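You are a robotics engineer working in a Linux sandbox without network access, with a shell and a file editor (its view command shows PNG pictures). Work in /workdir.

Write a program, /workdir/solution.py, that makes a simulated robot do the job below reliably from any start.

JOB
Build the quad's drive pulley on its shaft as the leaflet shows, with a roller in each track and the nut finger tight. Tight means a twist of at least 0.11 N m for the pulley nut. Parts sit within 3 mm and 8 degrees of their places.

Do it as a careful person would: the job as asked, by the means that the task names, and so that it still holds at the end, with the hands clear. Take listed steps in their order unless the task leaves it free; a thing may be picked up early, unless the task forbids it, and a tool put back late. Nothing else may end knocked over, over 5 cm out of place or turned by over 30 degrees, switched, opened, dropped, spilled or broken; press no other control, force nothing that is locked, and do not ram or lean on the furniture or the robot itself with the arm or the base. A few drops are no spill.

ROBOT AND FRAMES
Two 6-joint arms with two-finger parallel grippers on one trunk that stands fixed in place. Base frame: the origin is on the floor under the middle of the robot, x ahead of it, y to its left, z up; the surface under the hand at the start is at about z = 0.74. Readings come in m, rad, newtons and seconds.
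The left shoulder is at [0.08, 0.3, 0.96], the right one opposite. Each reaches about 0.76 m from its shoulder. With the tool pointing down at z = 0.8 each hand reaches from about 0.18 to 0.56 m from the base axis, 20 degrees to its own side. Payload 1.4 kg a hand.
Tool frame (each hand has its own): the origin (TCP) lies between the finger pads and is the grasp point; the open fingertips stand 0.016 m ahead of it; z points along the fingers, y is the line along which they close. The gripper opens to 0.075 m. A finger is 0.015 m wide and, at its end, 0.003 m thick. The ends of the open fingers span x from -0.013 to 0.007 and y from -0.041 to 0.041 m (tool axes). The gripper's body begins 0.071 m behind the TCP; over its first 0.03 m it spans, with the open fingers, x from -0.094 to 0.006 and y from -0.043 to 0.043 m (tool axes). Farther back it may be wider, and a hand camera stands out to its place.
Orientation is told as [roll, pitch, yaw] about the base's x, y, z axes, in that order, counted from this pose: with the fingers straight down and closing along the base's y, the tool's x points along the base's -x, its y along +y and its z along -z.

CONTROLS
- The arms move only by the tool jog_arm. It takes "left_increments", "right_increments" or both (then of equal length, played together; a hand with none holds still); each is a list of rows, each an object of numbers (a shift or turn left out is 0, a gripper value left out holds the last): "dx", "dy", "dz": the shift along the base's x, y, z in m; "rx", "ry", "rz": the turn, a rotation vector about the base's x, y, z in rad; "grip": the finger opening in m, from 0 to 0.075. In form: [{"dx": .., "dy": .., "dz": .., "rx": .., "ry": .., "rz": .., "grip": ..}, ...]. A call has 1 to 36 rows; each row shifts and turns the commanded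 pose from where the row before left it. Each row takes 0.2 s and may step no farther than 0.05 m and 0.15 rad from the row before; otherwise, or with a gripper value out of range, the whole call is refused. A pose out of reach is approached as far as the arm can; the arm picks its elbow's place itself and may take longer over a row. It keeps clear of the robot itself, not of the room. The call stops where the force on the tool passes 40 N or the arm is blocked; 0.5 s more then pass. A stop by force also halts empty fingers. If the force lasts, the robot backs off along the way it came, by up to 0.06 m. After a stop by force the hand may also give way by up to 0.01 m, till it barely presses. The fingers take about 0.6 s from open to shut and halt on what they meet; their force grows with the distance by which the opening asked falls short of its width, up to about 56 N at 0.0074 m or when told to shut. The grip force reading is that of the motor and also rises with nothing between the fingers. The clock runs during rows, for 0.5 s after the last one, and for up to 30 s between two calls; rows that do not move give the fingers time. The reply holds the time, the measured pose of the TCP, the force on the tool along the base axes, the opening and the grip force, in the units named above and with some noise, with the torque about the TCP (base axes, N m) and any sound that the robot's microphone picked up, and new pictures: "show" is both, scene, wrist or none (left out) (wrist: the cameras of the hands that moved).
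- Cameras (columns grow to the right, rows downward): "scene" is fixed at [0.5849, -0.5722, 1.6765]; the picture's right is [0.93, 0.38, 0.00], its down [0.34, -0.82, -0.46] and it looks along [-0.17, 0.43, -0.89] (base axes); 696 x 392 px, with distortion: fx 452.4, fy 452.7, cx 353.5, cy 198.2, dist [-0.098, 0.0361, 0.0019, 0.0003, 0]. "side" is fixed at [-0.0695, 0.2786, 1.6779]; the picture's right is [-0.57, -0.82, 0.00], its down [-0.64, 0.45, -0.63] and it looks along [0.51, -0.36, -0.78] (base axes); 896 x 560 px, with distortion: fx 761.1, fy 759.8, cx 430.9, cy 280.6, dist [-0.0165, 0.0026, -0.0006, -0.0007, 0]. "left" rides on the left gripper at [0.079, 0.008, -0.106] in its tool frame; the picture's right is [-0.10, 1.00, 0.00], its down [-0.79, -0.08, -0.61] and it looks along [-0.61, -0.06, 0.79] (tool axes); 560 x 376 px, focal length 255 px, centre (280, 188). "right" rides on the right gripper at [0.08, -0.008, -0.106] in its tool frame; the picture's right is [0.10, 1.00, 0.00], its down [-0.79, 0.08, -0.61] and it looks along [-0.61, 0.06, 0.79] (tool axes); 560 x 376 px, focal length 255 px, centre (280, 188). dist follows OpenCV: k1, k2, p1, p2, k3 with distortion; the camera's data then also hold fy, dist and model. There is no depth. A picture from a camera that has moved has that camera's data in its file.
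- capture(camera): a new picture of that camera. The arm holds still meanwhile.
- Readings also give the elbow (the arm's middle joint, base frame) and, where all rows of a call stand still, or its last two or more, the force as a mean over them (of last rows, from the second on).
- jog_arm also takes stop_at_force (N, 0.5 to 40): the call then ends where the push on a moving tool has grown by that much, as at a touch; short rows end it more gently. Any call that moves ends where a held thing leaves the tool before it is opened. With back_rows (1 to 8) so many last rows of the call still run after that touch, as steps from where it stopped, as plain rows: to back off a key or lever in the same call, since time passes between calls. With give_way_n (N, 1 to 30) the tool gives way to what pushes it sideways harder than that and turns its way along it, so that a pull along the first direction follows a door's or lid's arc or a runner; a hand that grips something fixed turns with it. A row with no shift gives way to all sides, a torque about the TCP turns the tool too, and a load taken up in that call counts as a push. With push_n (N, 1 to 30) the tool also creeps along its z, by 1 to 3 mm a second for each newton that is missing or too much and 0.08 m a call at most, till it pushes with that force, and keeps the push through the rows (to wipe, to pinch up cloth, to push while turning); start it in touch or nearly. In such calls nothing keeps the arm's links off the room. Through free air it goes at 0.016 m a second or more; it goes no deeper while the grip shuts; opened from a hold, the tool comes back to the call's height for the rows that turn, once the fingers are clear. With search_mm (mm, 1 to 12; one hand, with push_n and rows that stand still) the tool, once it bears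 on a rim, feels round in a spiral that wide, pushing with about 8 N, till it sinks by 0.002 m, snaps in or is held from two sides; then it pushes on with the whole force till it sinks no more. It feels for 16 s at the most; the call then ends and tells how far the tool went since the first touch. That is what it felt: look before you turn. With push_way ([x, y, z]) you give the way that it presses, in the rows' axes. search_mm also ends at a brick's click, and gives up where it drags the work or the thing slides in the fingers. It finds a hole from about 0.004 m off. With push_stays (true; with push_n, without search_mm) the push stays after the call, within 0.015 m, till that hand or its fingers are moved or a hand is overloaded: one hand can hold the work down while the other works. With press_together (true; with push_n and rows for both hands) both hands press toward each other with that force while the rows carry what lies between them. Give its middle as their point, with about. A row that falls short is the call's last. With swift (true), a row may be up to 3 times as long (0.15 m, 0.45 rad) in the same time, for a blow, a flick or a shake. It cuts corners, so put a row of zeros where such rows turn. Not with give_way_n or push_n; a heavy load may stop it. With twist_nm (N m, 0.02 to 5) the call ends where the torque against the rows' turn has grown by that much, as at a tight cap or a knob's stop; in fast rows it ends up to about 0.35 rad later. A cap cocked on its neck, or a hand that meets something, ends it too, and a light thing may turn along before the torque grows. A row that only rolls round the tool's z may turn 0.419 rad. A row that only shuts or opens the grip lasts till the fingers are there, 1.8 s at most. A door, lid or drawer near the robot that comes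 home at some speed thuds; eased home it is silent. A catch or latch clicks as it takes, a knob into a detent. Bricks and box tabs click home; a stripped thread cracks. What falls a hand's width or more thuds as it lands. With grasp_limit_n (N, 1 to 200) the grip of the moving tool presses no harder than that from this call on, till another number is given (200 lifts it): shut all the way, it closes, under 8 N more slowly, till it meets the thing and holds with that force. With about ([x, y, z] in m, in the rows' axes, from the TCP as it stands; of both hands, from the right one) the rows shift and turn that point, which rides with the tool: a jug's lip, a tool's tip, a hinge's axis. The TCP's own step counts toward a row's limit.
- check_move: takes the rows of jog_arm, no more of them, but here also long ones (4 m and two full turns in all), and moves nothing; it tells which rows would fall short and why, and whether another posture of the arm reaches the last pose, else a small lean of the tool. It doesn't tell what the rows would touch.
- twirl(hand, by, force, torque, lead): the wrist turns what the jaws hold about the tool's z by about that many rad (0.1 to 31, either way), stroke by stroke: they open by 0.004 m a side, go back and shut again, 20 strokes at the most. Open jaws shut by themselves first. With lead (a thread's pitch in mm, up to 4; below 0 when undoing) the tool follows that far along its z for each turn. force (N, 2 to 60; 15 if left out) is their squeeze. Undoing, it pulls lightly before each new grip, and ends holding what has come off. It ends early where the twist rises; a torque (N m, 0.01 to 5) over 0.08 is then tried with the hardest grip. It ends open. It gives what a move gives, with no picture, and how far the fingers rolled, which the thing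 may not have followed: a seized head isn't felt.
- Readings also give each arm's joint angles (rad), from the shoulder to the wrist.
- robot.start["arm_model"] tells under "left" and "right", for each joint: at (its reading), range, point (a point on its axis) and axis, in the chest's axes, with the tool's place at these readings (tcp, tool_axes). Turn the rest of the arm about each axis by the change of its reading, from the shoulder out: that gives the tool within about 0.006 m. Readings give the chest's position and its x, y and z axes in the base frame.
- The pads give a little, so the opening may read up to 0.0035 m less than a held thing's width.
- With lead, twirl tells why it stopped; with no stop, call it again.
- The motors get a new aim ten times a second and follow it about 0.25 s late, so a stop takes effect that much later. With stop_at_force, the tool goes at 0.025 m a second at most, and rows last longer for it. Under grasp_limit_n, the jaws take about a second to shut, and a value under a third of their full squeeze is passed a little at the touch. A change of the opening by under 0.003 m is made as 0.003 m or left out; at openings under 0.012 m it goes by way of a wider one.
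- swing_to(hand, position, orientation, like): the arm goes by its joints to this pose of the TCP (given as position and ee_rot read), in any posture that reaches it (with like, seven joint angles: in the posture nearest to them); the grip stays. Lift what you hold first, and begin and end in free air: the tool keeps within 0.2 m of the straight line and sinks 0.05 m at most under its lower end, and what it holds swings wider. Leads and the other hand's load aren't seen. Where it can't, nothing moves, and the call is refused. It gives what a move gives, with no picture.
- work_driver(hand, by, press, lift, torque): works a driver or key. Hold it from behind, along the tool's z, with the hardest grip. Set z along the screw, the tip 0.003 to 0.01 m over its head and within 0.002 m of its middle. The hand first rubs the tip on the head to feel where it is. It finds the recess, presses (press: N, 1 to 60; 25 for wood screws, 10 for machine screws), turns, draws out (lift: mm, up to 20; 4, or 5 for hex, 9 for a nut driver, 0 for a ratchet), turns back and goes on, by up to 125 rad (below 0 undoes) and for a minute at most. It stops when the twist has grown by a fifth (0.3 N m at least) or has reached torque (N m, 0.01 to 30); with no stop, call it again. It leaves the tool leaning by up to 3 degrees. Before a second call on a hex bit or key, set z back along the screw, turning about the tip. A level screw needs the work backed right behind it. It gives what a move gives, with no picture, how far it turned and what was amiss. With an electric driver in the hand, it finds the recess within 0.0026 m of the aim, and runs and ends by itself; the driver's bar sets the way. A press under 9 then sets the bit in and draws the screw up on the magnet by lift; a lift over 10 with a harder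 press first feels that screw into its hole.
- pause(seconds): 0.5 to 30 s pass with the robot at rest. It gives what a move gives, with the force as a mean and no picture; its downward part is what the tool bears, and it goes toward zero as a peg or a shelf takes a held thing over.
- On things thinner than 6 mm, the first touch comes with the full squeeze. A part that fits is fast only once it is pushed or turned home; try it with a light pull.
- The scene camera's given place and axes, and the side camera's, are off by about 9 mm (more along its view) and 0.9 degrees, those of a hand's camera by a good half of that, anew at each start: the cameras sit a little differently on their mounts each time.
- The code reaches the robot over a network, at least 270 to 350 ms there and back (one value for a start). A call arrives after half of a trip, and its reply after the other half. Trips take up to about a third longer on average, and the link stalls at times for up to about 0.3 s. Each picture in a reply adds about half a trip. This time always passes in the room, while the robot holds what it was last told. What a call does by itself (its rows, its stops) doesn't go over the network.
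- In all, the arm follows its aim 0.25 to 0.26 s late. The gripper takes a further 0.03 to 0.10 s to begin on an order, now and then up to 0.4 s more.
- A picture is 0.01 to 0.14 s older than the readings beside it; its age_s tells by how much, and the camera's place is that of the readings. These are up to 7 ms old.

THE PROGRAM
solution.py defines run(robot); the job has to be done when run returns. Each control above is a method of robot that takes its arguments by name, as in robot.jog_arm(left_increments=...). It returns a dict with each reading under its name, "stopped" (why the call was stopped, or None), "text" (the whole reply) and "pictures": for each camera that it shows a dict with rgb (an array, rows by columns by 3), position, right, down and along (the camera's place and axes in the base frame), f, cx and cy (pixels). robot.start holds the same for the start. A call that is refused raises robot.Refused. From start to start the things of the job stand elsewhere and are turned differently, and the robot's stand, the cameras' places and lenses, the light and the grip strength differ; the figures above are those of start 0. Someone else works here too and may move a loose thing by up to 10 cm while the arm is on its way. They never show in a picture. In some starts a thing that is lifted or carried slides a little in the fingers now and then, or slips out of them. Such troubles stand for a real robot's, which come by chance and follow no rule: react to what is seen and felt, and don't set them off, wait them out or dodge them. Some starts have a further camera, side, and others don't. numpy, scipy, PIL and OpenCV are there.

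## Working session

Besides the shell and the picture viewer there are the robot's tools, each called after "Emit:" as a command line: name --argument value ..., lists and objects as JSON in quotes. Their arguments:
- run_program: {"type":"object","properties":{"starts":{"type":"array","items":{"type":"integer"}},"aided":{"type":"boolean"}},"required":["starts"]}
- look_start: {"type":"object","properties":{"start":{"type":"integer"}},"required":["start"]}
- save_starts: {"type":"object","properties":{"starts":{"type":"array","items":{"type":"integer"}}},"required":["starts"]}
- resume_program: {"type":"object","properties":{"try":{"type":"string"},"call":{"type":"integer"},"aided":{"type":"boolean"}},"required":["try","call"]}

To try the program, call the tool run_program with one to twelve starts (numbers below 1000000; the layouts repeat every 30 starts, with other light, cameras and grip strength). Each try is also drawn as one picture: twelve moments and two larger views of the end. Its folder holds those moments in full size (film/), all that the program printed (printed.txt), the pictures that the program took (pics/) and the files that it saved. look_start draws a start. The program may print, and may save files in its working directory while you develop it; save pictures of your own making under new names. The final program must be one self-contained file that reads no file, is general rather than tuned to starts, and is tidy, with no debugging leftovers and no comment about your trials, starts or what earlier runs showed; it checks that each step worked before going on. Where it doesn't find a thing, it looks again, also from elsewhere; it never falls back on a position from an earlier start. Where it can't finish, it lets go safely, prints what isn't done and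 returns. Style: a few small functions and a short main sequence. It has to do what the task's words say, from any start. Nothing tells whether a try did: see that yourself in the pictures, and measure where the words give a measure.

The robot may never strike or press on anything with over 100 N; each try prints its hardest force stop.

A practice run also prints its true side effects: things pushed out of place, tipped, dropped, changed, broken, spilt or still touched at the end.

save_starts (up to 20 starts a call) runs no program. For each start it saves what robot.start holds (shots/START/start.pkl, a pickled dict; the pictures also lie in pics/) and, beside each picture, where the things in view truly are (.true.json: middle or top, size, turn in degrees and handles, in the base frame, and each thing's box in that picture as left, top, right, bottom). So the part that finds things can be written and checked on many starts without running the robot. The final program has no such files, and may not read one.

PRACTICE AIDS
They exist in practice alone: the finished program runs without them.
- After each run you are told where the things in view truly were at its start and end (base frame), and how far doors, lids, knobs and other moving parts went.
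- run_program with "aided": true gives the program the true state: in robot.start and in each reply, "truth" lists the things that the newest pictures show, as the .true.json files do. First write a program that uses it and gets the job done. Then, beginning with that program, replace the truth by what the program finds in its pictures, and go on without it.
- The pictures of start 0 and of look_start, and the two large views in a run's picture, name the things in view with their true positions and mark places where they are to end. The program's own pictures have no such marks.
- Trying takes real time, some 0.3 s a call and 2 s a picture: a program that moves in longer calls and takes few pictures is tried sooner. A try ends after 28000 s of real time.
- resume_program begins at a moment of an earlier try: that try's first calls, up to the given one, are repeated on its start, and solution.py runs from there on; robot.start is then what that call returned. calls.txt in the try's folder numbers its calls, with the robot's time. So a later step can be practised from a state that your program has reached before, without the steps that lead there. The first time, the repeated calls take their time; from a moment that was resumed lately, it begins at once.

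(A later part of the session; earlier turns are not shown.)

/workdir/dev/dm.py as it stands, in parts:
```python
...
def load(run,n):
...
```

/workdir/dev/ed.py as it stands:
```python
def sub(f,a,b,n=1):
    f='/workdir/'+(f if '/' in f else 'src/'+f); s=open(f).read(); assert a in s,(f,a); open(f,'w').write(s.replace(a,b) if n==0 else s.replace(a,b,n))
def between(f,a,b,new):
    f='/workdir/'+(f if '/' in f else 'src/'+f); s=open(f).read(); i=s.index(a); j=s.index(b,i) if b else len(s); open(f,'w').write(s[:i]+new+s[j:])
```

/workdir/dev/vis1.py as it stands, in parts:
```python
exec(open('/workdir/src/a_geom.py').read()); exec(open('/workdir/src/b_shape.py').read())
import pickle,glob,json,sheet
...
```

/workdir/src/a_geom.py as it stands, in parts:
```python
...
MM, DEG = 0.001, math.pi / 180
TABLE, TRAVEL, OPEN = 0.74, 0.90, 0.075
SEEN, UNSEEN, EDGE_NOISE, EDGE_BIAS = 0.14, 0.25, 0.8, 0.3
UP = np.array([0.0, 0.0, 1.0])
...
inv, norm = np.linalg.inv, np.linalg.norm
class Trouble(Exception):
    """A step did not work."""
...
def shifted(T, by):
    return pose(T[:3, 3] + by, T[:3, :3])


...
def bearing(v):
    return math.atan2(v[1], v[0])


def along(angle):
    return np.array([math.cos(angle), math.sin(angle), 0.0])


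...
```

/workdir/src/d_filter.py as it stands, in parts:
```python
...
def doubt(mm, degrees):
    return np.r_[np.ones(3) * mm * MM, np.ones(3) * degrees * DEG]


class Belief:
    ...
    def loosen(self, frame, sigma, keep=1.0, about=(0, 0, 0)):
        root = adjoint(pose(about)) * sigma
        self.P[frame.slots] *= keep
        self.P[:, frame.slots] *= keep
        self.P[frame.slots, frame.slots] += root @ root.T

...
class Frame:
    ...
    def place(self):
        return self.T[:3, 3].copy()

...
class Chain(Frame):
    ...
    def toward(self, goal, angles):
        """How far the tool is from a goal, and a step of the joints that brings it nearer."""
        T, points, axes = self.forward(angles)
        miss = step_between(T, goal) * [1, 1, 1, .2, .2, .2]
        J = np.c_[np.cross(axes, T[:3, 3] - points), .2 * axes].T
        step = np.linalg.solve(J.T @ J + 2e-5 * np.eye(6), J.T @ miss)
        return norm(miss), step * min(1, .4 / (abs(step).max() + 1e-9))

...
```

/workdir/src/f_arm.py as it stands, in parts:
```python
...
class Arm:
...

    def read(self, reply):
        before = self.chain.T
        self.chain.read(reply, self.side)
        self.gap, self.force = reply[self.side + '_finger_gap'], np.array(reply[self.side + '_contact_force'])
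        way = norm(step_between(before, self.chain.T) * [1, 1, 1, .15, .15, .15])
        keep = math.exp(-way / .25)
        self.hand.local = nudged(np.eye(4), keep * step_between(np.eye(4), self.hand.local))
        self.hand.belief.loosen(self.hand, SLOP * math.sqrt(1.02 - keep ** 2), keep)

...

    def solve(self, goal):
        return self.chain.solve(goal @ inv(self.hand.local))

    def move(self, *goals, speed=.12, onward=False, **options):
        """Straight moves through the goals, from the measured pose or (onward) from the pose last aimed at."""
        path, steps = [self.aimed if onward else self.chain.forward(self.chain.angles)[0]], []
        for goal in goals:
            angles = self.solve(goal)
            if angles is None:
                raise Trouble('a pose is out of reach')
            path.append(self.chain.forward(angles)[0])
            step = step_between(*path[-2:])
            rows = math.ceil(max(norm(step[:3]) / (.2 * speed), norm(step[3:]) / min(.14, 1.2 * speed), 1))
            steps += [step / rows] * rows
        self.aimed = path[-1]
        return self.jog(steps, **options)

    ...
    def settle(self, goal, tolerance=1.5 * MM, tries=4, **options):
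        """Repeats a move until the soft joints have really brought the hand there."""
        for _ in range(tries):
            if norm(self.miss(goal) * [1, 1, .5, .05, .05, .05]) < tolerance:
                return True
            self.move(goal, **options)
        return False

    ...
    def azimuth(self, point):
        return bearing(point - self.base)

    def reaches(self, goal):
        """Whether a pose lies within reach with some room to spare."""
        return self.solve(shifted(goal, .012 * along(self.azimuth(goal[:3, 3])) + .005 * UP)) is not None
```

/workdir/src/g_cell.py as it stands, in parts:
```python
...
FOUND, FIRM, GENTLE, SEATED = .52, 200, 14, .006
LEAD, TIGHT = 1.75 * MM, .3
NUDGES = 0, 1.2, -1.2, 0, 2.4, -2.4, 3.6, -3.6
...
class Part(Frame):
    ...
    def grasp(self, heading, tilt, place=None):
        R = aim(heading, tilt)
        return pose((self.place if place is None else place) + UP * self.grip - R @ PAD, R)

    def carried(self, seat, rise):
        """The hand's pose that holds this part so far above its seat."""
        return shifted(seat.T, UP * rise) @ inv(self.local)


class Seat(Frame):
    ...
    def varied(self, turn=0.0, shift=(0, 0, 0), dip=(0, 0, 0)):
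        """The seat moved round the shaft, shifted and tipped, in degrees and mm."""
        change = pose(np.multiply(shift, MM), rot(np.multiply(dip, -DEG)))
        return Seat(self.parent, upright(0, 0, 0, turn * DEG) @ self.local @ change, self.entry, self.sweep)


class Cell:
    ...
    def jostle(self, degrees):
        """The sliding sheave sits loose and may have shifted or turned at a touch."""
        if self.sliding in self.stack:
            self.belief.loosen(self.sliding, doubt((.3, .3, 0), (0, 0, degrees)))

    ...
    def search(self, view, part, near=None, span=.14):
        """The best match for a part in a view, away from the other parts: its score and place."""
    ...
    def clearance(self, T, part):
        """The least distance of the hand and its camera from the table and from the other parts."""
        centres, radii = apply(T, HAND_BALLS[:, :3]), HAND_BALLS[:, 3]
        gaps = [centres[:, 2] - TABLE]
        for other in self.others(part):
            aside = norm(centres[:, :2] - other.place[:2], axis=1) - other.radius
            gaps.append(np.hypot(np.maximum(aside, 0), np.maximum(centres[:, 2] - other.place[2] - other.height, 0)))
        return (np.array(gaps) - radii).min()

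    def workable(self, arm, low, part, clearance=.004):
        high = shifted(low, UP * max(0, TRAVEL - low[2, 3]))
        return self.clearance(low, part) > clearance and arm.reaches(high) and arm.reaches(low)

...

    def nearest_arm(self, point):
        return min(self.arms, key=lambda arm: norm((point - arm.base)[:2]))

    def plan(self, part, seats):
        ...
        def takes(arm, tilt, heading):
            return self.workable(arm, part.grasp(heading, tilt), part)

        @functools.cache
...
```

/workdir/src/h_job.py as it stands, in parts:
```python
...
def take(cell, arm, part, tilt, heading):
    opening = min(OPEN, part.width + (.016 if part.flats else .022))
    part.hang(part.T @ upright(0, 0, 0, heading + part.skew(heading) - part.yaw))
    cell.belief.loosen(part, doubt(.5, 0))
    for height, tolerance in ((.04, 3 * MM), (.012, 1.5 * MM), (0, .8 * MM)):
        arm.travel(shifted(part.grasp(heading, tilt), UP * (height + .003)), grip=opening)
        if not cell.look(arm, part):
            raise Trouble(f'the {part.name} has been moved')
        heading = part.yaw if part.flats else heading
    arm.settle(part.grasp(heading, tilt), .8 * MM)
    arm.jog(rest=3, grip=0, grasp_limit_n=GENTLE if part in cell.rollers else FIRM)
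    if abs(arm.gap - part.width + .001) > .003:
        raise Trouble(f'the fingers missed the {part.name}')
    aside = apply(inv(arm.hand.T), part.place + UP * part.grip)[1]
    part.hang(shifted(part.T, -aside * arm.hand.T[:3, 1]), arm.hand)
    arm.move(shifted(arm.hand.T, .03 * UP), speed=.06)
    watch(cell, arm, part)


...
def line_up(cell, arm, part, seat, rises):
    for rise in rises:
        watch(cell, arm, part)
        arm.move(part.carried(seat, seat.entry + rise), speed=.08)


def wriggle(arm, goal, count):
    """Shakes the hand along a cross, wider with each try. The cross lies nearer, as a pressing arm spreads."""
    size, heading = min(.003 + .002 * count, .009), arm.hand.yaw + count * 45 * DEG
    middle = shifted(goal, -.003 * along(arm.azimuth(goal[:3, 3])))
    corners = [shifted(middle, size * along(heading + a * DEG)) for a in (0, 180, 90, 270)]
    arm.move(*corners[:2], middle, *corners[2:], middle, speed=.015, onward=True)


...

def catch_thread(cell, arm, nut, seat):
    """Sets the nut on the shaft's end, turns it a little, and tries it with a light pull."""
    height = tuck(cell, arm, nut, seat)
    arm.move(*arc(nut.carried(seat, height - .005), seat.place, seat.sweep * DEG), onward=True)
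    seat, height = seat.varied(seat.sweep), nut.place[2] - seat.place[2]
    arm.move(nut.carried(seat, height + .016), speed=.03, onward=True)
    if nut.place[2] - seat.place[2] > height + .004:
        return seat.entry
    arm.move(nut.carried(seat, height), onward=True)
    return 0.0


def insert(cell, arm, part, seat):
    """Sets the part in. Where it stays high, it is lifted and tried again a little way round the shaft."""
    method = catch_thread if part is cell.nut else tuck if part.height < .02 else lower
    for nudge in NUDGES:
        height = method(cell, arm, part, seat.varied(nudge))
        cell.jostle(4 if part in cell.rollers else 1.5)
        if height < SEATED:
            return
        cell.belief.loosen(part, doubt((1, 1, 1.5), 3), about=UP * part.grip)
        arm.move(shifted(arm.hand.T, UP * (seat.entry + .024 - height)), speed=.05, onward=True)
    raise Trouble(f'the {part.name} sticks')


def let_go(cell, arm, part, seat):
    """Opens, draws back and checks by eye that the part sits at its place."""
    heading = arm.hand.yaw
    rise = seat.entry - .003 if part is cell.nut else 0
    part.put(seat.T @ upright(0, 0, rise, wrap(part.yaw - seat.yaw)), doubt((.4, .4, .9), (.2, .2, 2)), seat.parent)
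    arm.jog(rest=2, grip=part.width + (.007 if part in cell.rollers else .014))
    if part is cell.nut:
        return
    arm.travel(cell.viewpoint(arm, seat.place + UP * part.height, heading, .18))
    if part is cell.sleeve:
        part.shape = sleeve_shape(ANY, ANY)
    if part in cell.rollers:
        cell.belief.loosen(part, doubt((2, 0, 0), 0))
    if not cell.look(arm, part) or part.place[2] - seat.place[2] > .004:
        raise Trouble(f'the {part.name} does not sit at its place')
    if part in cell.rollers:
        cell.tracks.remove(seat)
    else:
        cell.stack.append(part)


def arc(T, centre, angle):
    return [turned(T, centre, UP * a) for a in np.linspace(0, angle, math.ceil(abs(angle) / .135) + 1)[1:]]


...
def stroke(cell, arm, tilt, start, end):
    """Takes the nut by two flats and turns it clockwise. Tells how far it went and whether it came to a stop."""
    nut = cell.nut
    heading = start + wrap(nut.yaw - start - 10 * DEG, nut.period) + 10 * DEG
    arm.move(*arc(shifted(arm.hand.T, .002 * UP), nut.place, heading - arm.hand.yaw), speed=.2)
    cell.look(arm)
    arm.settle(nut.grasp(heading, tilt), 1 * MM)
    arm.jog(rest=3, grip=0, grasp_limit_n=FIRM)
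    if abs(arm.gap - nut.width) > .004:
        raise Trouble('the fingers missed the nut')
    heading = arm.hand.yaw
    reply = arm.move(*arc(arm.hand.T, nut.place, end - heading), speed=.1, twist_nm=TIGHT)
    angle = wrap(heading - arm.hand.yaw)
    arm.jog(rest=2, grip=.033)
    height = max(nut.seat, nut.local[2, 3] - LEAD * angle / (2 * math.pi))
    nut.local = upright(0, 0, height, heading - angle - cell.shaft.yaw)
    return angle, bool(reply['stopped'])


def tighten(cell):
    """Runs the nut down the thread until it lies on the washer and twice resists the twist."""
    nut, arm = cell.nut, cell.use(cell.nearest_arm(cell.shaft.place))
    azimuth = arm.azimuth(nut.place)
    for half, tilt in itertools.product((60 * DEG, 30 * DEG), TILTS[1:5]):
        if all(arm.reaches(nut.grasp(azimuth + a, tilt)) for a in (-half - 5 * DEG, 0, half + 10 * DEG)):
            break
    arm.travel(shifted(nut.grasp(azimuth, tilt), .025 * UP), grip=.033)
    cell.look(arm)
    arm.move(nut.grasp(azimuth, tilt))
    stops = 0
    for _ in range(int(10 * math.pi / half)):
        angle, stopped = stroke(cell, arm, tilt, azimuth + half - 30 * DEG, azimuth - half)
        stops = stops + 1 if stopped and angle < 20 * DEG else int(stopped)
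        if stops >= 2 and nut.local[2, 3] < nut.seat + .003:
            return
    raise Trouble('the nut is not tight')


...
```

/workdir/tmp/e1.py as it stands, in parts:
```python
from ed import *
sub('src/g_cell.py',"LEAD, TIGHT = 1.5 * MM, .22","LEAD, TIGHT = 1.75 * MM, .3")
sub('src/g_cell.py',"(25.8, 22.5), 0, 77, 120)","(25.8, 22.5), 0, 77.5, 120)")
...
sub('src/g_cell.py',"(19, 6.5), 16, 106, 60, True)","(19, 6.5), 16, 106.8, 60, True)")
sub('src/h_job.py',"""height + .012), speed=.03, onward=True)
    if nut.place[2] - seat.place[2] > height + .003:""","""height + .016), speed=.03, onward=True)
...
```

View /workdir/tmp/a.png

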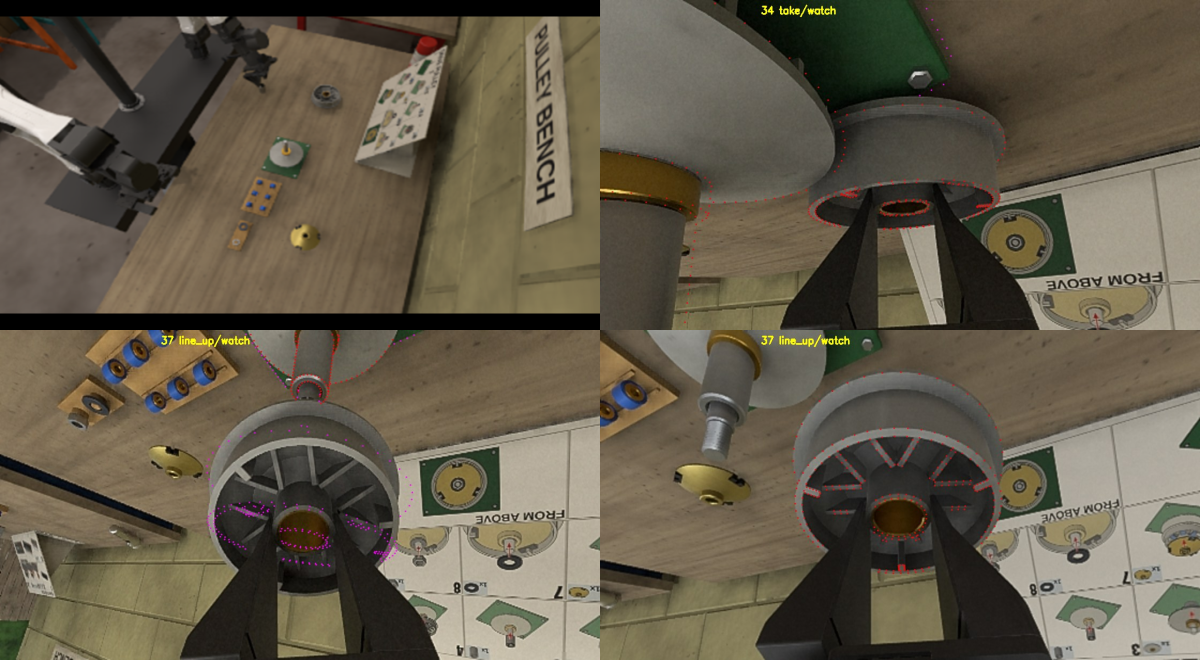

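```bash
cd /workdir && dev/vs '034_start0' "(190,90,380,230)" 3 1.0 66 67 70 71 72 84; tail -40 tmp/l.txt | grep "  v" | cut -c1-150
```

```text
  v84 c388 line_up/watch: sha 0.36[452.9 -106.0] | fin 0.57 | sli 0.37 [0.4 0.7 52.1] l0.1 y-14.6 err[4.3 -6.3 0.1] t0 y-43.0
  v85 c390 line_up/watch: sha 0.36[452.8 -106.1] | fin 0.51 | sli 0.33 [0.4 0.7 52.1] l0.1 y-14.6 err[4.3 -6.4 0.1] t0 y-43.0
```

View /workdir/tmp/a.png

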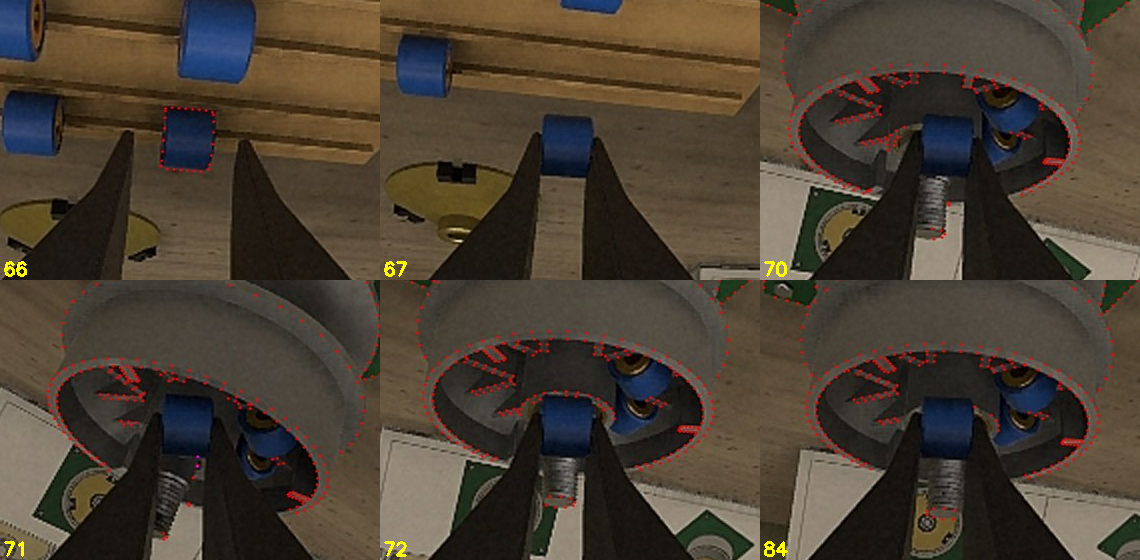

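```bash
cd /workdir && cat > dev/rl <<'E'
#!/usr/bin/env python
# per roller attempt: radius/height after dip, after sweep, at the end
import sys,glob,re,math
for d in sorted(glob.glob('/workdir/runs/'+sys.argv[1])):
    L=open(d+'/log.txt').read().split('\n'); out=[]
    def P(l):
        m=re.search(r'roll\[(\S+) (\S+) (\S+)\]',l); x,y,z=map(float,m.groups()); return f'{math.hypot(x,y):.0f}/{z:.0f}'
    for i,l in enumerate(L):
        if l.startswith('SAVED roller'): out.append('\n  ')
        if re.match(r'\d+ \d+s . \S*tuck d',l) and 'roll[' in l:
            j=i
            while 'tuck/lower' in L[j+1]: j+=1
            out.append(f'{P(L[i-2])}>{P(l)}>{P(L[j-1])}>{P(L[j])} ;')
        if l.startswith('PLAN roller') and 'none' not in l: out.append(l.split('] ')[1])
    print(d[-12:],*out)
E
chmod +x dev/rl; dev/rl '034_start[057]'; dev/lc 034_start5 'SAVED washer' 1,200 | grep -v "take/\|inspect" | cut -c1-150
```

```text
s/034_start0 
   right [30.0 -1.1 -1.9] 27/72>26/66>25/65>25/66 ; 
   right [30.0 -3.0 49.6] 25/73>27/71>27/67>27/67 ; 
   right [30.0 0.9 26.5] 25/73>25/74>24/74>25/74 ; 24/72>24/74>24/73>24/74 ; 24/72>24/73>24/73>24/74 ; 24/72>24/73>24/73>24/73 ; 24/72>24/73>24/72>24/73 ; 25/71>24/73>24/72>28/69 ; 24/72>23/73>23/73>24/74 ; 27/71>26/73>25/72>25/73 ;
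s/034_start5 
   right [30.0 0.4 14.9] 29/71>27/68>26/68>26/69 ; 
   right [30.0 -2.3 67.8] 25/71>26/73>25/72>27/75 ; 26/71>27/66>26/66>27/67 ; 
   right [30.0 3.5 44.4] 25/72>28/70>25/67>26/68 ; 
   right [30.0 -0.3 32.7] 25/73>25/69>25/68>25/69 ; 
   right [30.0 0.9 85.9] 26/75>26/74>26/74>26/77 ; 25/72>25/73>25/73>26/74 ; 26/72>24/73>25/74>26/74 ; 25/72>26/73>26/73>26/74 ; 26/72>26/74>25/73>25/74 ; 25/72>25/74>24/73>26/74 ; 25/73>26/70>26/69>26/70 ; 
   right [30.0 3.0 62.8] 23/72>23/74>23/73>27/74 ; 25/72>26/70>25/66>25/68 ;
s/034_start7 
   right [30.0 -3.0 45.0] 25/80>26/75>26/74>26/75 ; 26/71>28/69>26/67>26/67 ; 
   right [30.0 0.1 36.3] 27/70>25/68>25/67>25/68 ; 
   right [30.0 -0.3 36.8] 24/72>23/68>23/68>23/68 ; 
   right [30.0 0.2 41.6] 25/72>26/68>25/67>25/68 ; 
   right [30.0 0.0 37.7] 24/72>24/74>24/67>24/69 ; 
   right [30.0 -1.6 40.0] 25/71>24/73>23/73>24/74 ; 24/71>24/68>23/68>23/68 ;
SAVED washer 628
PLAN washer [467.2 -303.0 756.2] right [30.0 -0.4 29.7]
  v142 c635 take: was 0.54 [467.7 -303.0 754.9] l0.1 err[-0.3 -6.0 -1.1] t0
  v143 c637 take: was 0.52 [467.5 -302.8 755.1] l0.2 err[-0.5 -5.8 -0.9] t0
  v144 c639 take: was 0.50 [467.4 -302.7 755.2] l0.2 err[-0.6 -5.7 -0.8] t0
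641 r take d[0 0 0] L[0.7 -0.5 -0.1] Fz2 g26.4/58 
642 r take d[-0.1 0 30.0] L[-3.8 -0.1 -5.7] Fz-2 g26.4/58 wash[-35.7 -298.4 39.3] 0.9 
644 r bring/travel d[-0.6 0 109.0] L[1.1 0.4 -0.2] Fz-3 g26.4/58 wash[-34.6 -297.6 147.7] 1.0 
645 r bring/travel d[31.4 294.7 0.9]rz30 L[1.0 -1.3 5.1] Fz-2 g26.4/58 wash[1.0 -1.1 153.0] 0.8 
  v146 c646 line_up/watch: sli 0.57 | ram 0.28 | was 0.38 [1.3 -1.8 151.2] l0.8 err[2.3 -4.6 -0.8] t0
647 r bring/line_up d[-1.0 1.8 -4.9] L[0.4 -0.1 1.0] Fz-1 g26.4/58 wash[0.5 -0.1 147.3] 0.1 
  v147 c648 line_up/watch: sli 0.57 | ram 0.28 | was 0.39 [0.8 -0.4 147.2] l0.3 err[2.8 -4.2 -0.8] t1
649 r bring/line_up d[-0.6 0.3 -9.0] L[1.2 0.4 1.2] Fz-0 g26.4/58 wash[1.3 0.3 139.4] 0.1 
  v148 c650 line_up/watch: sli 0.58 | ram 0.27 | was 0.38 [1.2 0.4 139.5] l0.0 err[2.3 -4.4 -0.5] t1
651 r lower/line_up d[-7.2 -4.6 -9.4] L[-1.3 1.1 -6.0] Fz0 g26.4/58 wash[-5.2 -1.4 125.2] 11.0 
  v149 c652 line_up/watch: sli 0.46 | ram 0.20 | was 0.33 [-5.1 -1.7 124.5] l11.1 err[2.6 -3.8 -0.6] t10
653 r lower/line_up d[1.3 -0.9 1.6] L[-1.0 -0.1 -1.4] Fz-0 g26.4/58 wash[-4.7 -2.6 124.8] 11.9 
654 r tuck/lower d[1.0 0.1 -1.6] L[0 0.1 1.7] Fz0 g26.4/58 wash[-3.7 -2.4 124.9] 12.0 
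655 r tuck/lower d[0 0 -5.0] L[1.1 0.8 6.1] Fz1 g26.4/58 wash[-2.4 -1.6 124.4] 12.7 
656 r tuck/lower d[0 0 -5.0] L[0.8 1.2 7.4] Fz1 g26.4/57 wash[-2.7 -1.2 120.7] 12.7 
657 r tuck/lower d[0 0 -5.0] L[2.2 2.0 9.8] Fz2 g26.4/58 wash[-1.2 -0.3 118.1] 13.1 
658 r tuck/lower d[0 0 -5.0] L[4.1 2.7 13.5] Fz2 g26.4/58 wash[0.8 0.4 116.9] 13.6 
659 r tuck/lower d[0 0 11.7] L[3.5 1.5 3.1] Fz-2 g26.4/58 wash[0 -1.0 118.1] 13.1 
660 r tuck d[4.5 3.0 -2.9] L[0.2 1.9 7.1] Fz-1 g26.4/58 wash[-1.1 1.0 118.3] 1.3 
661 r tuck/lower d[0 -0.1 -3.1] L[2.3 0.9 9.7] Fz0 g26.4/58 wash[1.0 -0.1 117.7] 1.3 
662 r lower/wriggle d[-2.5 -1.7 0] L[4.4 2.7 5.9] Fz-0 g26.4/57 wash[0.8 0.1 113.9] 1.8 
663 r tuck/lower d[2.5 1.7 0] L[2.2 1.1 7.4] Fz-0 g26.4/58 wash[1.0 0.1 115.4] 1.5 
664 r lower/wriggle d[-2.5 -1.7 0] L[4.5 2.7 6.4] Fz-0 g26.4/58 wash[0.9 0.1 114.4] 1.5 
665 r tuck/lower d[2.5 1.7 0] L[2.1 1.1 7.0] Fz-0 g26.4/57 wash[0.8 0.1 115.0] 1.4 
666 r lower/wriggle d[-2.5 -1.7 0] L[4.6 3.0 3.4] Fz-0 g26.4/58 wash[0.9 0.4 111.4] 1.3 
667 r tuck/lower d[2.5 1.7 0] L[1.9 1.8 4.4] Fz-1 g26.4/58 wash[0.6 0.8 112.4] 1.2 
668 r tuck/lower d[0 0 -5.0] L[1.9 1.7 9.0] Fz0 g26.4/58 wash[0.7 0.7 112.0] 1.2 
669 r lower/wriggle d[-2.5 -1.7 0] L[4.2 3.5 4.0] Fz-0 g26.4/58 wash[0.5 0.9 106.9] 1.4 
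670 r tuck/lower d[2.5 1.6 0] L[1.9 1.6 4.6] Fz-0 g26.4/58 wash[0.7 0.6 107.5] 1.3 
671 r tuck/lower d[0 0 -5.0] L[2.0 1.5 9.2] Fz1 g26.4/58 wash[0.8 0.5 107.1] 1.3 
672 r tuck/lower d[0 0 7.2] L[1.9 1.9 3.8] Fz-2 g26.4/58 wash[0.5 0.9 109.0] 1.2 
673 r let_go d[0 0 0] L[1.0 1.1 4.1] Fz0 g42.5/0 
674 r let_go/travel d[-0.2 -0.1 37.1] L[-1.3 -1.5 -3.3] Fz-2 g42.5/0 
675 r let_go/travel d[-29.4 -10.4 55.0] L[0.5 -0.4 5.6] Fz-4 g42.5/0 
  v150 c676 let_go: sha 0.45[499.0 -4.8] | sli 0.50 | ram 0.26 | was 0.63 [0.1 -0.1 102.5] l0.1 err[1.1 -5.0 -0.6] t0
SAVED nut 676
PLAN nut [464.4 -361.0 756.5] right [30.0 -2.3 59.7]
  v152 c683 take: nut 0.39 [464.4 -360.8 755.4] l0.0 y-1.5 err[-3.6 -7.8 -0.6] t0 y-90.0
  v153 c685 take: nut 0.31 [464.7 -360.3 755.1] l0.1 y-1.4 err[-3.3 -7.3 -0.9] t0 y-90.0
  v154 c687 take: nut 0.33 [464.8 -360.0 755.0] l0.1 y-1.2 err[-3.2 -7.0 -1.0] t0 y-90.0
692 r take d[0 0 0] L[0.6 0 -0.8] Fz-0 g17.8/58 
693 r take d[-0.1 0 30.0] L[-2.5 0.5 -3.8] Fz-2 g17.8/58 nut[-36.8 -354.6 41.2] 0.4 
695 r bring/travel d[-0.6 0.1 107.1] L[0.4 0.7 0.5] Fz-3 g17.8/58 nut[-36.5 -353.2 148.7] 0.4 
696 r bring/travel d[32.8 347.7 0.3]rz61 L[2.6 -3.8 4.0] Fz-2 g17.8/58 nut[2.1 -3.4 152.2] 0.7 
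  v156 c697 line_up/watch: sli 0.61 | ram 0.26 | was 0.55 | nut 0.22 [0.1 -2.0 151.7] l0.6 y59.4 err[1.1 -5.9 0.7] t0 y-30.0
698 r bring/line_up d[0 2.1 -5.5] L[0.5 -1.2 -0.7] Fz-2 g17.8/58 nut[0.5 -1.3 145.6] 0.1 
  v157 c699 line_up/watch: sli 0.62 | ram 0.25 | was 0.54 | nut 0.22 [0.5 -0.9 145.8] l0.0 y59.7 err[0.5 -5.7 0.8] t1 y-30.0
700 r bring/line_up d[-0.4 0.9 -7.6] L[0.5 0.9 2.4] Fz-1 g17.8/58 nut[0.6 0.9 140.7] 0.2 
  v158 c701 line_up/watch: sli 0.60 | ram 0.25 | was 0.52 | nut 0.21 [0.6 0.5 141.1] l0.2 y59.9 err[0.6 -6.4 0.1] t1 y-30.0
702 r lower/line_up d[-7.0 -4.9 -11.0] L[-0.6 1.5 -6.1] Fz0 g17.8/58 nut[-4.4 -1.1 125.2] 11.2 
  v159 c703 line_up/watch: sli 0.51 | ram 0.22 | was 0.44 | nut 0.24 [-4.6 -1.9 124.0] l11.1 y59.4 err[0.6 -6.2 -0.1] t11 y-30.0
704 r lower/line_up d[0.8 -1.0 2.1] L[-1.1 0.8 0] Fz-1 g17.8/58 nut[-4.8 -1.8 126.2] 12.0 
705 r tuck/lower d[1.1 -0.8 -3.0] L[0.9 -0.3 2.0] Fz-1 g17.8/58 nut[-2.7 -2.9 125.3] 12.3 
706 r tuck/lower d[0 0 -5.0] L[1.4 0.2 6.2] Fz0 g17.8/58 nut[-2.1 -2.2 124.5] 12.8 
707 r tuck/lower d[0 0 -5.0] L[0.5 2.0 6.3] Fz1 g17.8/58 nut[-2.9 -0.4 119.7] 12.8 
708 r tuck/lower d[0 0 -5.0] L[3.8 1.1 10.7] Fz2 g18.3/57 nut[0.6 -1.2 119.1] 13.5 
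709 r tuck/lower d[0 0 8.8] L[3.1 2.3 3.0] Fz-4 g18.0/58 nut[-0.2 0.1 120.3] 13.5 
710 r catch_thread/tuck d[5.0 3.4 -2.9] L[0.5 0 7.0] Fz-0 g17.8/58 nut[-0.9 -0.9 120.2] 0.9 
711 r tuck/lower d[-0.1 0 -3.1] L[0.5 -0.3 9.7] Fz2 g17.8/58 nut[-0.9 -1.2 119.8] 0.9 
712 r tuck/lower d[0 0 7.7] L[0.6 -0.1 2.5] Fz-2 g17.8/58 nut[-0.9 -1.0 120.3] 0.9 
713 r catch_thread d[1.7 4.5 -4.1]rz-60 L[-1.2 0.6 6.2] Fz3 g17.8/57 nut[-0.9 0.5 121.2] 0.4 
714 r catch_thread d[-0.3 0.1 22.1] L[-0.7 0.2 -14.9] Fz-5 g17.8/58 nut[-1.0 0 122.3] 1.2 
715 r catch_thread d[0.1 0.1 -16.0] L[-1.3 0.6 0] Fz2 g17.8/58 nut[-1.4 0.5 121.2] 0.7 
716 r let_go d[0 0 0] L[-1.3 0.1 -0.3] Fz1 g33.0/0 
717 r tighten/travel d[-0.1 -0.1 22.6] L[0.4 1.3 -3.1] Fz-3 g33.0/0 
718 r tighten/travel d[-1.4 -4.4 3.0]rz34 L[1.3 -0.8 4.4] Fz-1 g33.0/0 
  v160 c719 tighten: sli 0.55 | ram 0.22 | was 0.54 [0 -0.2 102.9] l0.2 err[1.0 -5.1 -0.1] t0
720 r tighten d[-0.4 0.7 -28.3] L[1.2 0.2 9.1] Fz1 g33.0/0 
721 r tighten/stroke d[0.9 -1.4 2.6]rz26 L[-1.2 -0.3 -4.2] Fz-1 g33.0/0 
  v161 c722 tighten/stroke: sli 0.55 | ram 0.26 | was 0.43 [0 -0.3 103.0] l0.2 err[1.0 -5.1 0] t0
723 r stroke/settle d[0.3 -1.3 -8.0] L[1.6 0.5 1.7] Fz-0 g33.0/0 
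724 r stroke/settle d[-1.6 -0.5 -1.7] L[0.1 0.2 0.5] Fz1 g33.0/0 
725 r tighten/stroke d[0 0 0] L[-0.4 0 -0.5] Fz1 g17.8/57 
726 r tighten/stroke d[-1.1 7.8 -1.8]rz-86 L[1.0 1.4 0.3] Fz0 g17.8/58 
727 r tighten/stroke d[0 0 0] L[0 -0.5 -1.8] Fz0 g33.0/0 
728 r tighten/stroke d[4.9 -8.3 4.5]rz120 L[-2.1 -0.6 -0.5] Fz-1 g33.0/0 
  v162 c729 tighten/stroke: sli 0.56 | ram 0.29 | was 0.42 [0 -0.2 102.9] l0.2 err[1.1 -5.0 -0.1] t0
730 r stroke/settle d[2.3 -0.9 -0.2] L[1.3 0.2 0.5] Fz-1 g33.0/0 
731 r stroke/settle d[-1.4 -0.1 -0.5] L[1.4 0.5 0.2] Fz0 g33.0/0 
732 r stroke/settle d[-1.4 -0.5 -0.2] L[-1.3 -1.3 -5.3] Fz-1 g33.0/0 
733 r stroke/settle d[1.3 1.3 5.3] L[-1.3 0.8 -1.4] Fz1 g33.0/0 
734 r tighten/stroke d[0 0 0] L[-0.3 0.2 -1.7] Fz0 g17.8/58 
TROUBLE a pose is out of reach tighten/stroke
<run_path>.Trouble: a pose is out of reach
```

```bash
cd /workdir && dev/mk final >/dev/null && cat > tmp/r.py <<'E'
import pickle,sys,numpy as np
sys.path.insert(0,'/workdir'); from solution import *
class R: start=pickle.load(open('shots/0/start.pkl','rb'))
c=Cell(R)
for x,y in ((.448,-.1),(.498,-.1),(.498,0),(.548,-.1),(.548,-.05),(.548,0)):
  for arm in c.arms[:1 if y else 1]:
    p=np.array([x,y,TABLE+.118]); az=arm.azimuth(p); out=[]
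    for t in (20,25,30,35,40,45):
        ok=[a for a in range(-100,101,5) if arm.reaches(c.nut.grasp(az+a*DEG,t*DEG,p))]
        out.append(f't{t}:{min(ok) if ok else 0}..{max(ok) if ok else 0}({len(ok)*5-5})')
    print(x,y,arm.side,round(norm((p-arm.base)[:2]),3),*out)
arm=c.arms[0]; p=np.array([.498,0,TABLE+.118]); az=arm.azimuth(p)
for a in(-70,-60,-30,0,30,60,70): print(a,np.round(arm.solve(c.nut.grasp(az+a*DEG,25*DEG,p)),2) if arm.solve(c.nut.grasp(az+a*DEG,25*DEG,p)) is not None else None)
E
python tmp/r.py; grep -c stroke runs/034_start7/log.txt; dev/lc 034_start7 'SAVED nut' 1,400 | grep -v "take/\|inspect\|  v" | sed -n '8,24p;$p' | cut -c1-130;  tail -14 runs/034_start7/log.txt | cut -c1-170
```

```text
0.448 -0.1 right 0.437 t20:-100..100(200) t25:-100..100(200) t30:-100..100(200) t35:-95..95(190) t40:-95..95(190) t45:-90..90(180)
0.498 -0.1 right 0.482 t20:-90..90(180) t25:-90..90(180) t30:-85..85(170) t35:-85..85(170) t40:-85..85(170) t45:-85..85(170)
0.498 0 right 0.531 t20:-35..35(70) t25:-55..55(110) t30:-65..65(130) t35:-65..65(130) t40:-70..70(140) t45:-70..70(140)
0.548 -0.1 right 0.527 t20:-45..45(90) t25:-60..60(120) t30:-65..65(130) t35:-70..70(140) t40:-70..70(140) t45:-70..70(140)
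0.548 -0.05 right 0.548 t20:0..0(-5) t25:-35..35(70) t30:-50..50(100) t35:-60..60(120) t40:-65..65(130) t45:-65..65(130)
0.548 0 right 0.573 t20:0..0(-5) t25:0..0(-5) t30:-30..30(60) t35:-45..45(90) t40:-50..50(100) t45:-55..55(110)
-70 [0.66 1.21 0.33 1.47 1.99 1.25]
-60 [0.66 1.05 0.66 1.23 1.96 1.06]
-30 [0.63 0.88 0.99 0.9  1.8  0.51]
0 [ 0.6   0.83  1.08  0.79  1.57 -0.  ]
30 [ 0.57  0.88  0.99  0.9   1.35 -0.51]
60 [ 0.54  1.05  0.66  1.23  1.18 -1.06]
70 [ 0.54  1.21  0.33  1.47  1.15 -1.25]
138
615 r bring/line_up d[1.8 -0.1 -4.0] L[0 0.4 -0.2] Fz1 g17.9/60 nut[0.1 0.3 138.1] 0 
617 r lower/line_up d[-5.4 -6.0 -8.3] L[1.4 -0.8 -2.9] Fz0 g17.9/60 nut[-1.9 -4.0 128.3] 11.9 
619 r lower/line_up d[-0.6 1.2 -1.7] L[0 -0.8 0] Fz-0 g17.9/60 nut[-3.5 -3.6 126.3] 12.2 
620 r tuck/lower d[0 0.8 -3.0] L[-0.1 -0.4 2.5] Fz0 g17.9/60 nut[-3.6 -3.2 125.8] 12.2 
621 r tuck/lower d[0 0 -5.0] L[0.1 -0.5 5.2] Fz0 g17.9/60 nut[-3.3 -3.3 123.5] 12.5 
622 r tuck/lower d[0 0 -5.0] L[1.2 0 8.6] Fz0 g17.9/60 nut[-2.1 -2.6 121.9] 12.8 
623 r tuck/lower d[0 0 6.7] L[-0.3 -1.1 2.1] Fz0 g17.9/60 nut[-3.7 -3.8 122.0] 12.3 
624 r catch_thread/tuck d[4.4 3.6 -2.7] L[0.3 -0.6 5.4] Fz-3 g17.9/60 nut[-0.8 -1.9 121.4] 0.9 
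625 r tuck/lower d[-0.2 0.2 -3.1] L[2.1 -0.1 8.1] Fz0 g17.9/60 nut[0.8 -1.2 121.0] 0.9 
626 r tuck/lower d[0 0 6.1] L[2.8 -1.3 7.2] Fz0 g17.9/60 nut[1.6 -2.4 126.4] 1.0 
627 r catch_thread d[-2.9 4.1 -2.4]rz-60 L[2.6 -2.1 5.1] Fz1 g17.9/60 nut[2.8 -3.0 121.6] 1.0 
628 r catch_thread d[0.1 0.9 21.3] L[2.2 -1.2 5.0] Fz-2 g17.9/60 nut[2.5 -1.2 142.7] 0.9 
629 r insert d[2.2 -1.3 29.0] L[1.6 -1.0 3.4] Fz-3 g17.9/60 nut[4.2 -2.4 170.2] 1.3 
631 r lower/line_up d[-6.3 -4.4 -40.9]rz60 L[0.2 1.2 -1.2] Fz-1 g17.9/60 nut[-3.0 -1.7 130.4] 12.0 
633 r lower/line_up d[1.2 -2.7 -4.5] L[0.4 -0.4 3.4] Fz0 Tz-0.12 g17.9/60 nut[-3.0 -3.2 129.6] 12.2 
634 r tuck/lower d[-0.4 0.4 -6.4] L[0.9 -0.4 2.0] Fz2 g17.9/60 nut[-2.5 -3.3 125.2] 12.2 
635 r tuck/lower d[0 0 -5.0] L[0.4 0.1 1.8] Fz3 g17.9/60 nut[-3.0 -2.8 120.0] 12.2 
SAVED end 790
  v163 c778 tighten/stroke: sha 0.00[501.5 47.6] | fin 0.00 | sli 0.52 | ram 0.21 | was 0.48 [0.3 -0.7 103.1] l0.2 err[3.8 -2.1 0.0] t0
779 1232s l stroke/settle d[-0.4 0.1 -3.4] lag[0.2 -0.5 0.6 -0.0 0.1 -0.3] Fz1 Tz-0.07 g32.8/0 
780 1233s l tighten/stroke d[0.0 0.0 0.0] lag[0.3 -0.1 -0.7 0.0 0.1 -0.2] Fz-0 Tz-0.02 g17.9/60 
781 1241s l tighten/stroke d[1.1 5.6 -0.4]rz-120 lag[-0.4 -0.8 -1.3 0.4 -0.7 45.1] Fz0 Tz-0.01 g17.9/60 stopped in row 22 (left hand): the torque grew by the amount asked
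782 1242s l tighten/stroke d[0.0 0.0 0.0] lag[-0.5 -0.9 -1.3 0.4 -0.7 45.1] Fz0 Tz-0.01 g32.8/0 
783 1245s l tighten/stroke d[-1.3 -2.6 2.6]rz60 lag[0.7 0.9 2.1 -0.3 -0.3 -0.3] Fz1 Tz-0.09 g32.8/0 
  v164 c784 tighten/stroke: sha 0.00[501.5 47.6] | fin 0.00 | sli 0.51 | ram 0.22 | was 0.41 [0.3 -0.7 103.0] l0.2 err[2.8 -3.1 0.0] t0
785 1247s l stroke/settle d[-0.9 -2.2 -3.5] lag[-0.5 0.6 -0.6 0.3 0.2 -0.1] Fz-2 Tz-0.09 g32.8/0 
786 1249s l tighten/stroke d[0.0 0.0 0.0] lag[0.3 -0.4 -0.1 0.0 0.1 -0.0] Fz1 Tz0.00 g17.9/60 
787 1250s l tighten/stroke d[1.6 4.7 -0.1]rz-105 lag[-0.9 -3.2 -0.2 1.0 -1.7 104.7] Fz-1 Tz-0.04 g17.9/60 stopped in row 3 (left hand): the torque grew by the amount aske
788 1252s l tighten/stroke d[0.0 0.0 0.0] lag[-0.1 -3.4 1.4 1.2 -1.7 104.5] Fz0 Tz0.02 g33.0/0 
789 1253s l park/travel d[-0.1 0.1 33.9] lag[1.1 -1.0 -3.4 0.2 0.2 0.0] Fz-1 Tz0.02 g33.0/0 
790 1256s l park/travel d[-232.7 280.4 104.3]rz-15 lag[0.1 1.0 1.7 0.1 -0.2 0.1] Fz-2 Tz0.08 g33.0/0 
SAVED end 790
```

```bash
cd /workdir && cat > tmp/e2.py <<'E'
from ed import *
between('d_filter.py','    def solve(self, goal):','    def read(','''    def solve(self, goal, slack=1e-4):
        """Joint readings for a true pose of the tool, or None where it is out of reach by more than the slack."""
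        angles, tries = self.angles, []
        for _ in range(30):
            miss, step = self.toward(goal, angles + self.errors)
            tries.append((miss, tuple(angles)))
            if miss < 2e-5:
                break
            angles = np.clip(angles + step, *(self.limits + [.04, -.04]).T)
        miss, angles = min(tries)
        return np.array(angles) if miss < slack else None

''')
sub('f_arm.py','''    def solve(self, goal):
        return self.chain.solve(goal @ inv(self.hand.local))

''','')
sub('f_arm.py','angles = self.solve(goal)','angles = self.chain.solve(goal @ inv(self.hand.local), .015)')
sub('f_arm.py','return self.solve(shifted','return self.chain.solve(shifted')
sub('g_cell.py','''"""The least distance of the hand and its camera from the table and from the other parts."""''','''"""The least distance of the hand and its camera from the table, the robot's body and the other parts."""''')
sub('g_cell.py','gaps = [centres[:, 2] - TABLE]','gaps = [centres[:, 2] - TABLE, np.maximum(centres[:, 0] - BODY, centres[:, 2] - TRAVEL)]')
sub('a_geom.py','TABLE, TRAVEL, OPEN = 0.74, 0.90, 0.075','TABLE, TRAVEL, BODY, OPEN = 0.74, 0.90, 0.18, 0.075')
sub('g_cell.py','''    def nearest_arm(''','''    def way_out(self, part):
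        """The shift that takes a loose part out from under the rim of the sheaves on the shaft."""
        apart = (part.place - self.shaft.place) * (1, 1, 0)
        lacking = part.radius + max(other.radius for other in self.stack) + .02 - norm(apart)
        return max(0, lacking) * along(bearing(apart))

    def nearest_arm(''')
sub('g_cell.py','''            return self.workable(arm, part.grasp(heading, tilt), part)
''','''            low = part.grasp(heading, tilt)
            return self.workable(arm, low, part) and self.workable(arm, shifted(low, self.way_out(part)), part, -1)
''')
sub('h_job.py','''    arm.move(shifted(arm.hand.T, .03 * UP), speed=.06)
''','''    arm.settle(shifted(arm.hand.T, .025 * UP + cell.way_out(part)), .006, speed=.06)
''')
between('h_job.py','def wriggle','def catch_thread','''def pressed(arm, part, seat, rise, lag):
    """The hand's aim for a part that lags above this height. It lies nearer, since a pressing arm spreads."""
    return shifted(part.carried(seat, rise), -.35 * max(0, lag) * along(arm.azimuth(seat.place)))


def wriggle(arm, middle, count):
    """Shakes the hand along a cross, wider with each try."""
    size, heading = min(.003 + .002 * count, .009), arm.hand.yaw + count * 45 * DEG
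    corners = [shifted(middle, size * along(heading + a * DEG)) for a in (0, 180, 90, 270)]
    arm.move(*corners[:2], middle, *corners[2:], middle, speed=.015, onward=True)


def lower(cell, arm, part, seat, rise=None, shakes=5):
    """Lets the part down until it rests, and wriggles it where it sticks."""
    if rise is None:
        line_up(cell, arm, part, seat, (.011, .006))
        rise = seat.entry + .003
        arm.move(part.carried(seat, rise), speed=.03)
    stalls = []
    while True:
        before, guided = part.above(seat), part.height > .028 and rise < seat.entry - .007
        rise -= .005
        arm.move(pressed(arm, part, seat, rise, before - rise - .004), speed=.03, onward=True,
                 **({'grasp_limit_n': GENTLE} if guided else {}))
        height = part.above(seat)
        if before - height < .002 and height - rise > (.007 if height < seat.entry + .002 else .013):
            count = sum(stall < height + .004 for stall in stalls)
            if height < SEATED or count == shakes:
                return arm.move(pressed(arm, part, seat, height - .003, .003), onward=True)
            wriggle(arm, pressed(arm, part, seat, rise, height - rise), count)
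            stalls.append(height)
            rise += .005


def tuck(cell, arm, part, seat):
    """Dips one side of a small part in first, moves that side against what it meets, and levels the part."""
    if part in cell.rollers:
        dip, path = (17, 0, 0), [(0, (-1.5, -2, 0)), (-4, (-1.5, 3, 0)), (-3, (-1.5, 1.5, 0))]
    else:
        out = along(arm.azimuth(seat.place) - seat.yaw)
        dip, path = 12 * np.cross(UP, out), [(0, -3 * out), (0, 0 * out), (0, 0 * out)]
    lower(cell, arm, part, seat.varied(*path[0], dip), shakes=0)
    height = part.above(seat)
    arm.move(pressed(arm, part, seat.varied(*path[1], dip), height - .004, .004),
             pressed(arm, part, seat.varied(*path[1]), height - .006, .005), speed=.025, onward=True)
    lower(cell, arm, part, seat.varied(*path[2]), height - .004, shakes=5 * (part is cell.washer))


''')
between('h_job.py','def catch_thread','def let_go','''def catch_thread(cell, arm, nut, seat):
    """Sets the nut on the shaft's end, turns it a little, and tells whether it then withstands a light pull."""
    tuck(cell, arm, nut, seat)
    height = min(nut.above(seat), seat.entry)
    arm.move(*arc(pressed(arm, nut, seat, height - .007, .007), seat.place, seat.sweep * DEG), onward=True)
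    seat, height = seat.varied(seat.sweep), nut.above(seat)
    arm.move(nut.carried(seat, height + .016), speed=.03, onward=True)
    if nut.above(seat) > height + .004:
        return False
    arm.move(nut.carried(seat, height), onward=True)
    return True


def insert(cell, arm, part, seat):
    """Sets the part in. Where it stays high, it is lifted and tried again a little way round the shaft."""
    method = catch_thread if part is cell.nut else tuck if part.height < .02 else lower
    for nudge in NUDGES:
        caught = method(cell, arm, part, seat.varied(nudge))
        cell.jostle(4 if part in cell.rollers else 1.5)
        if caught is True or part.above(seat) < SEATED:
            return
        cell.belief.loosen(part, doubt((1, 1, 1.5), 3), about=UP * part.grip)
        arm.move(shifted(arm.hand.T, UP * (seat.entry + .024 - part.above(seat))), speed=.05, onward=True)
    raise Trouble(f'the {part.name} sticks')


''')
sub('h_job.py','part.place[2] - seat.place[2] > .004','part.above(seat) > .004')
sub('g_cell.py','''    def carried(self''','''    def above(self, seat):
        return self.place[2] - seat.place[2]

    def carried(self''')
sub('h_job.py','for a in (-half - 5 * DEG, 0, half + 10 * DEG)','for a in (-half - 10 * DEG, 0, half + 12 * DEG)')
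sub('h_job.py','''    reply = arm.move(*arc(arm.hand.T, nut.place, end - heading), speed=.1, twist_nm=TIGHT)
''','''    reply = arm.move(*arc(arm.hand.T, nut.place, end - heading), speed=.1, twist_nm=TIGHT)
''')
E
PYTHONPATH=dev python tmp/e2.py; dev/mk
```

```text
1227 solution.py
```

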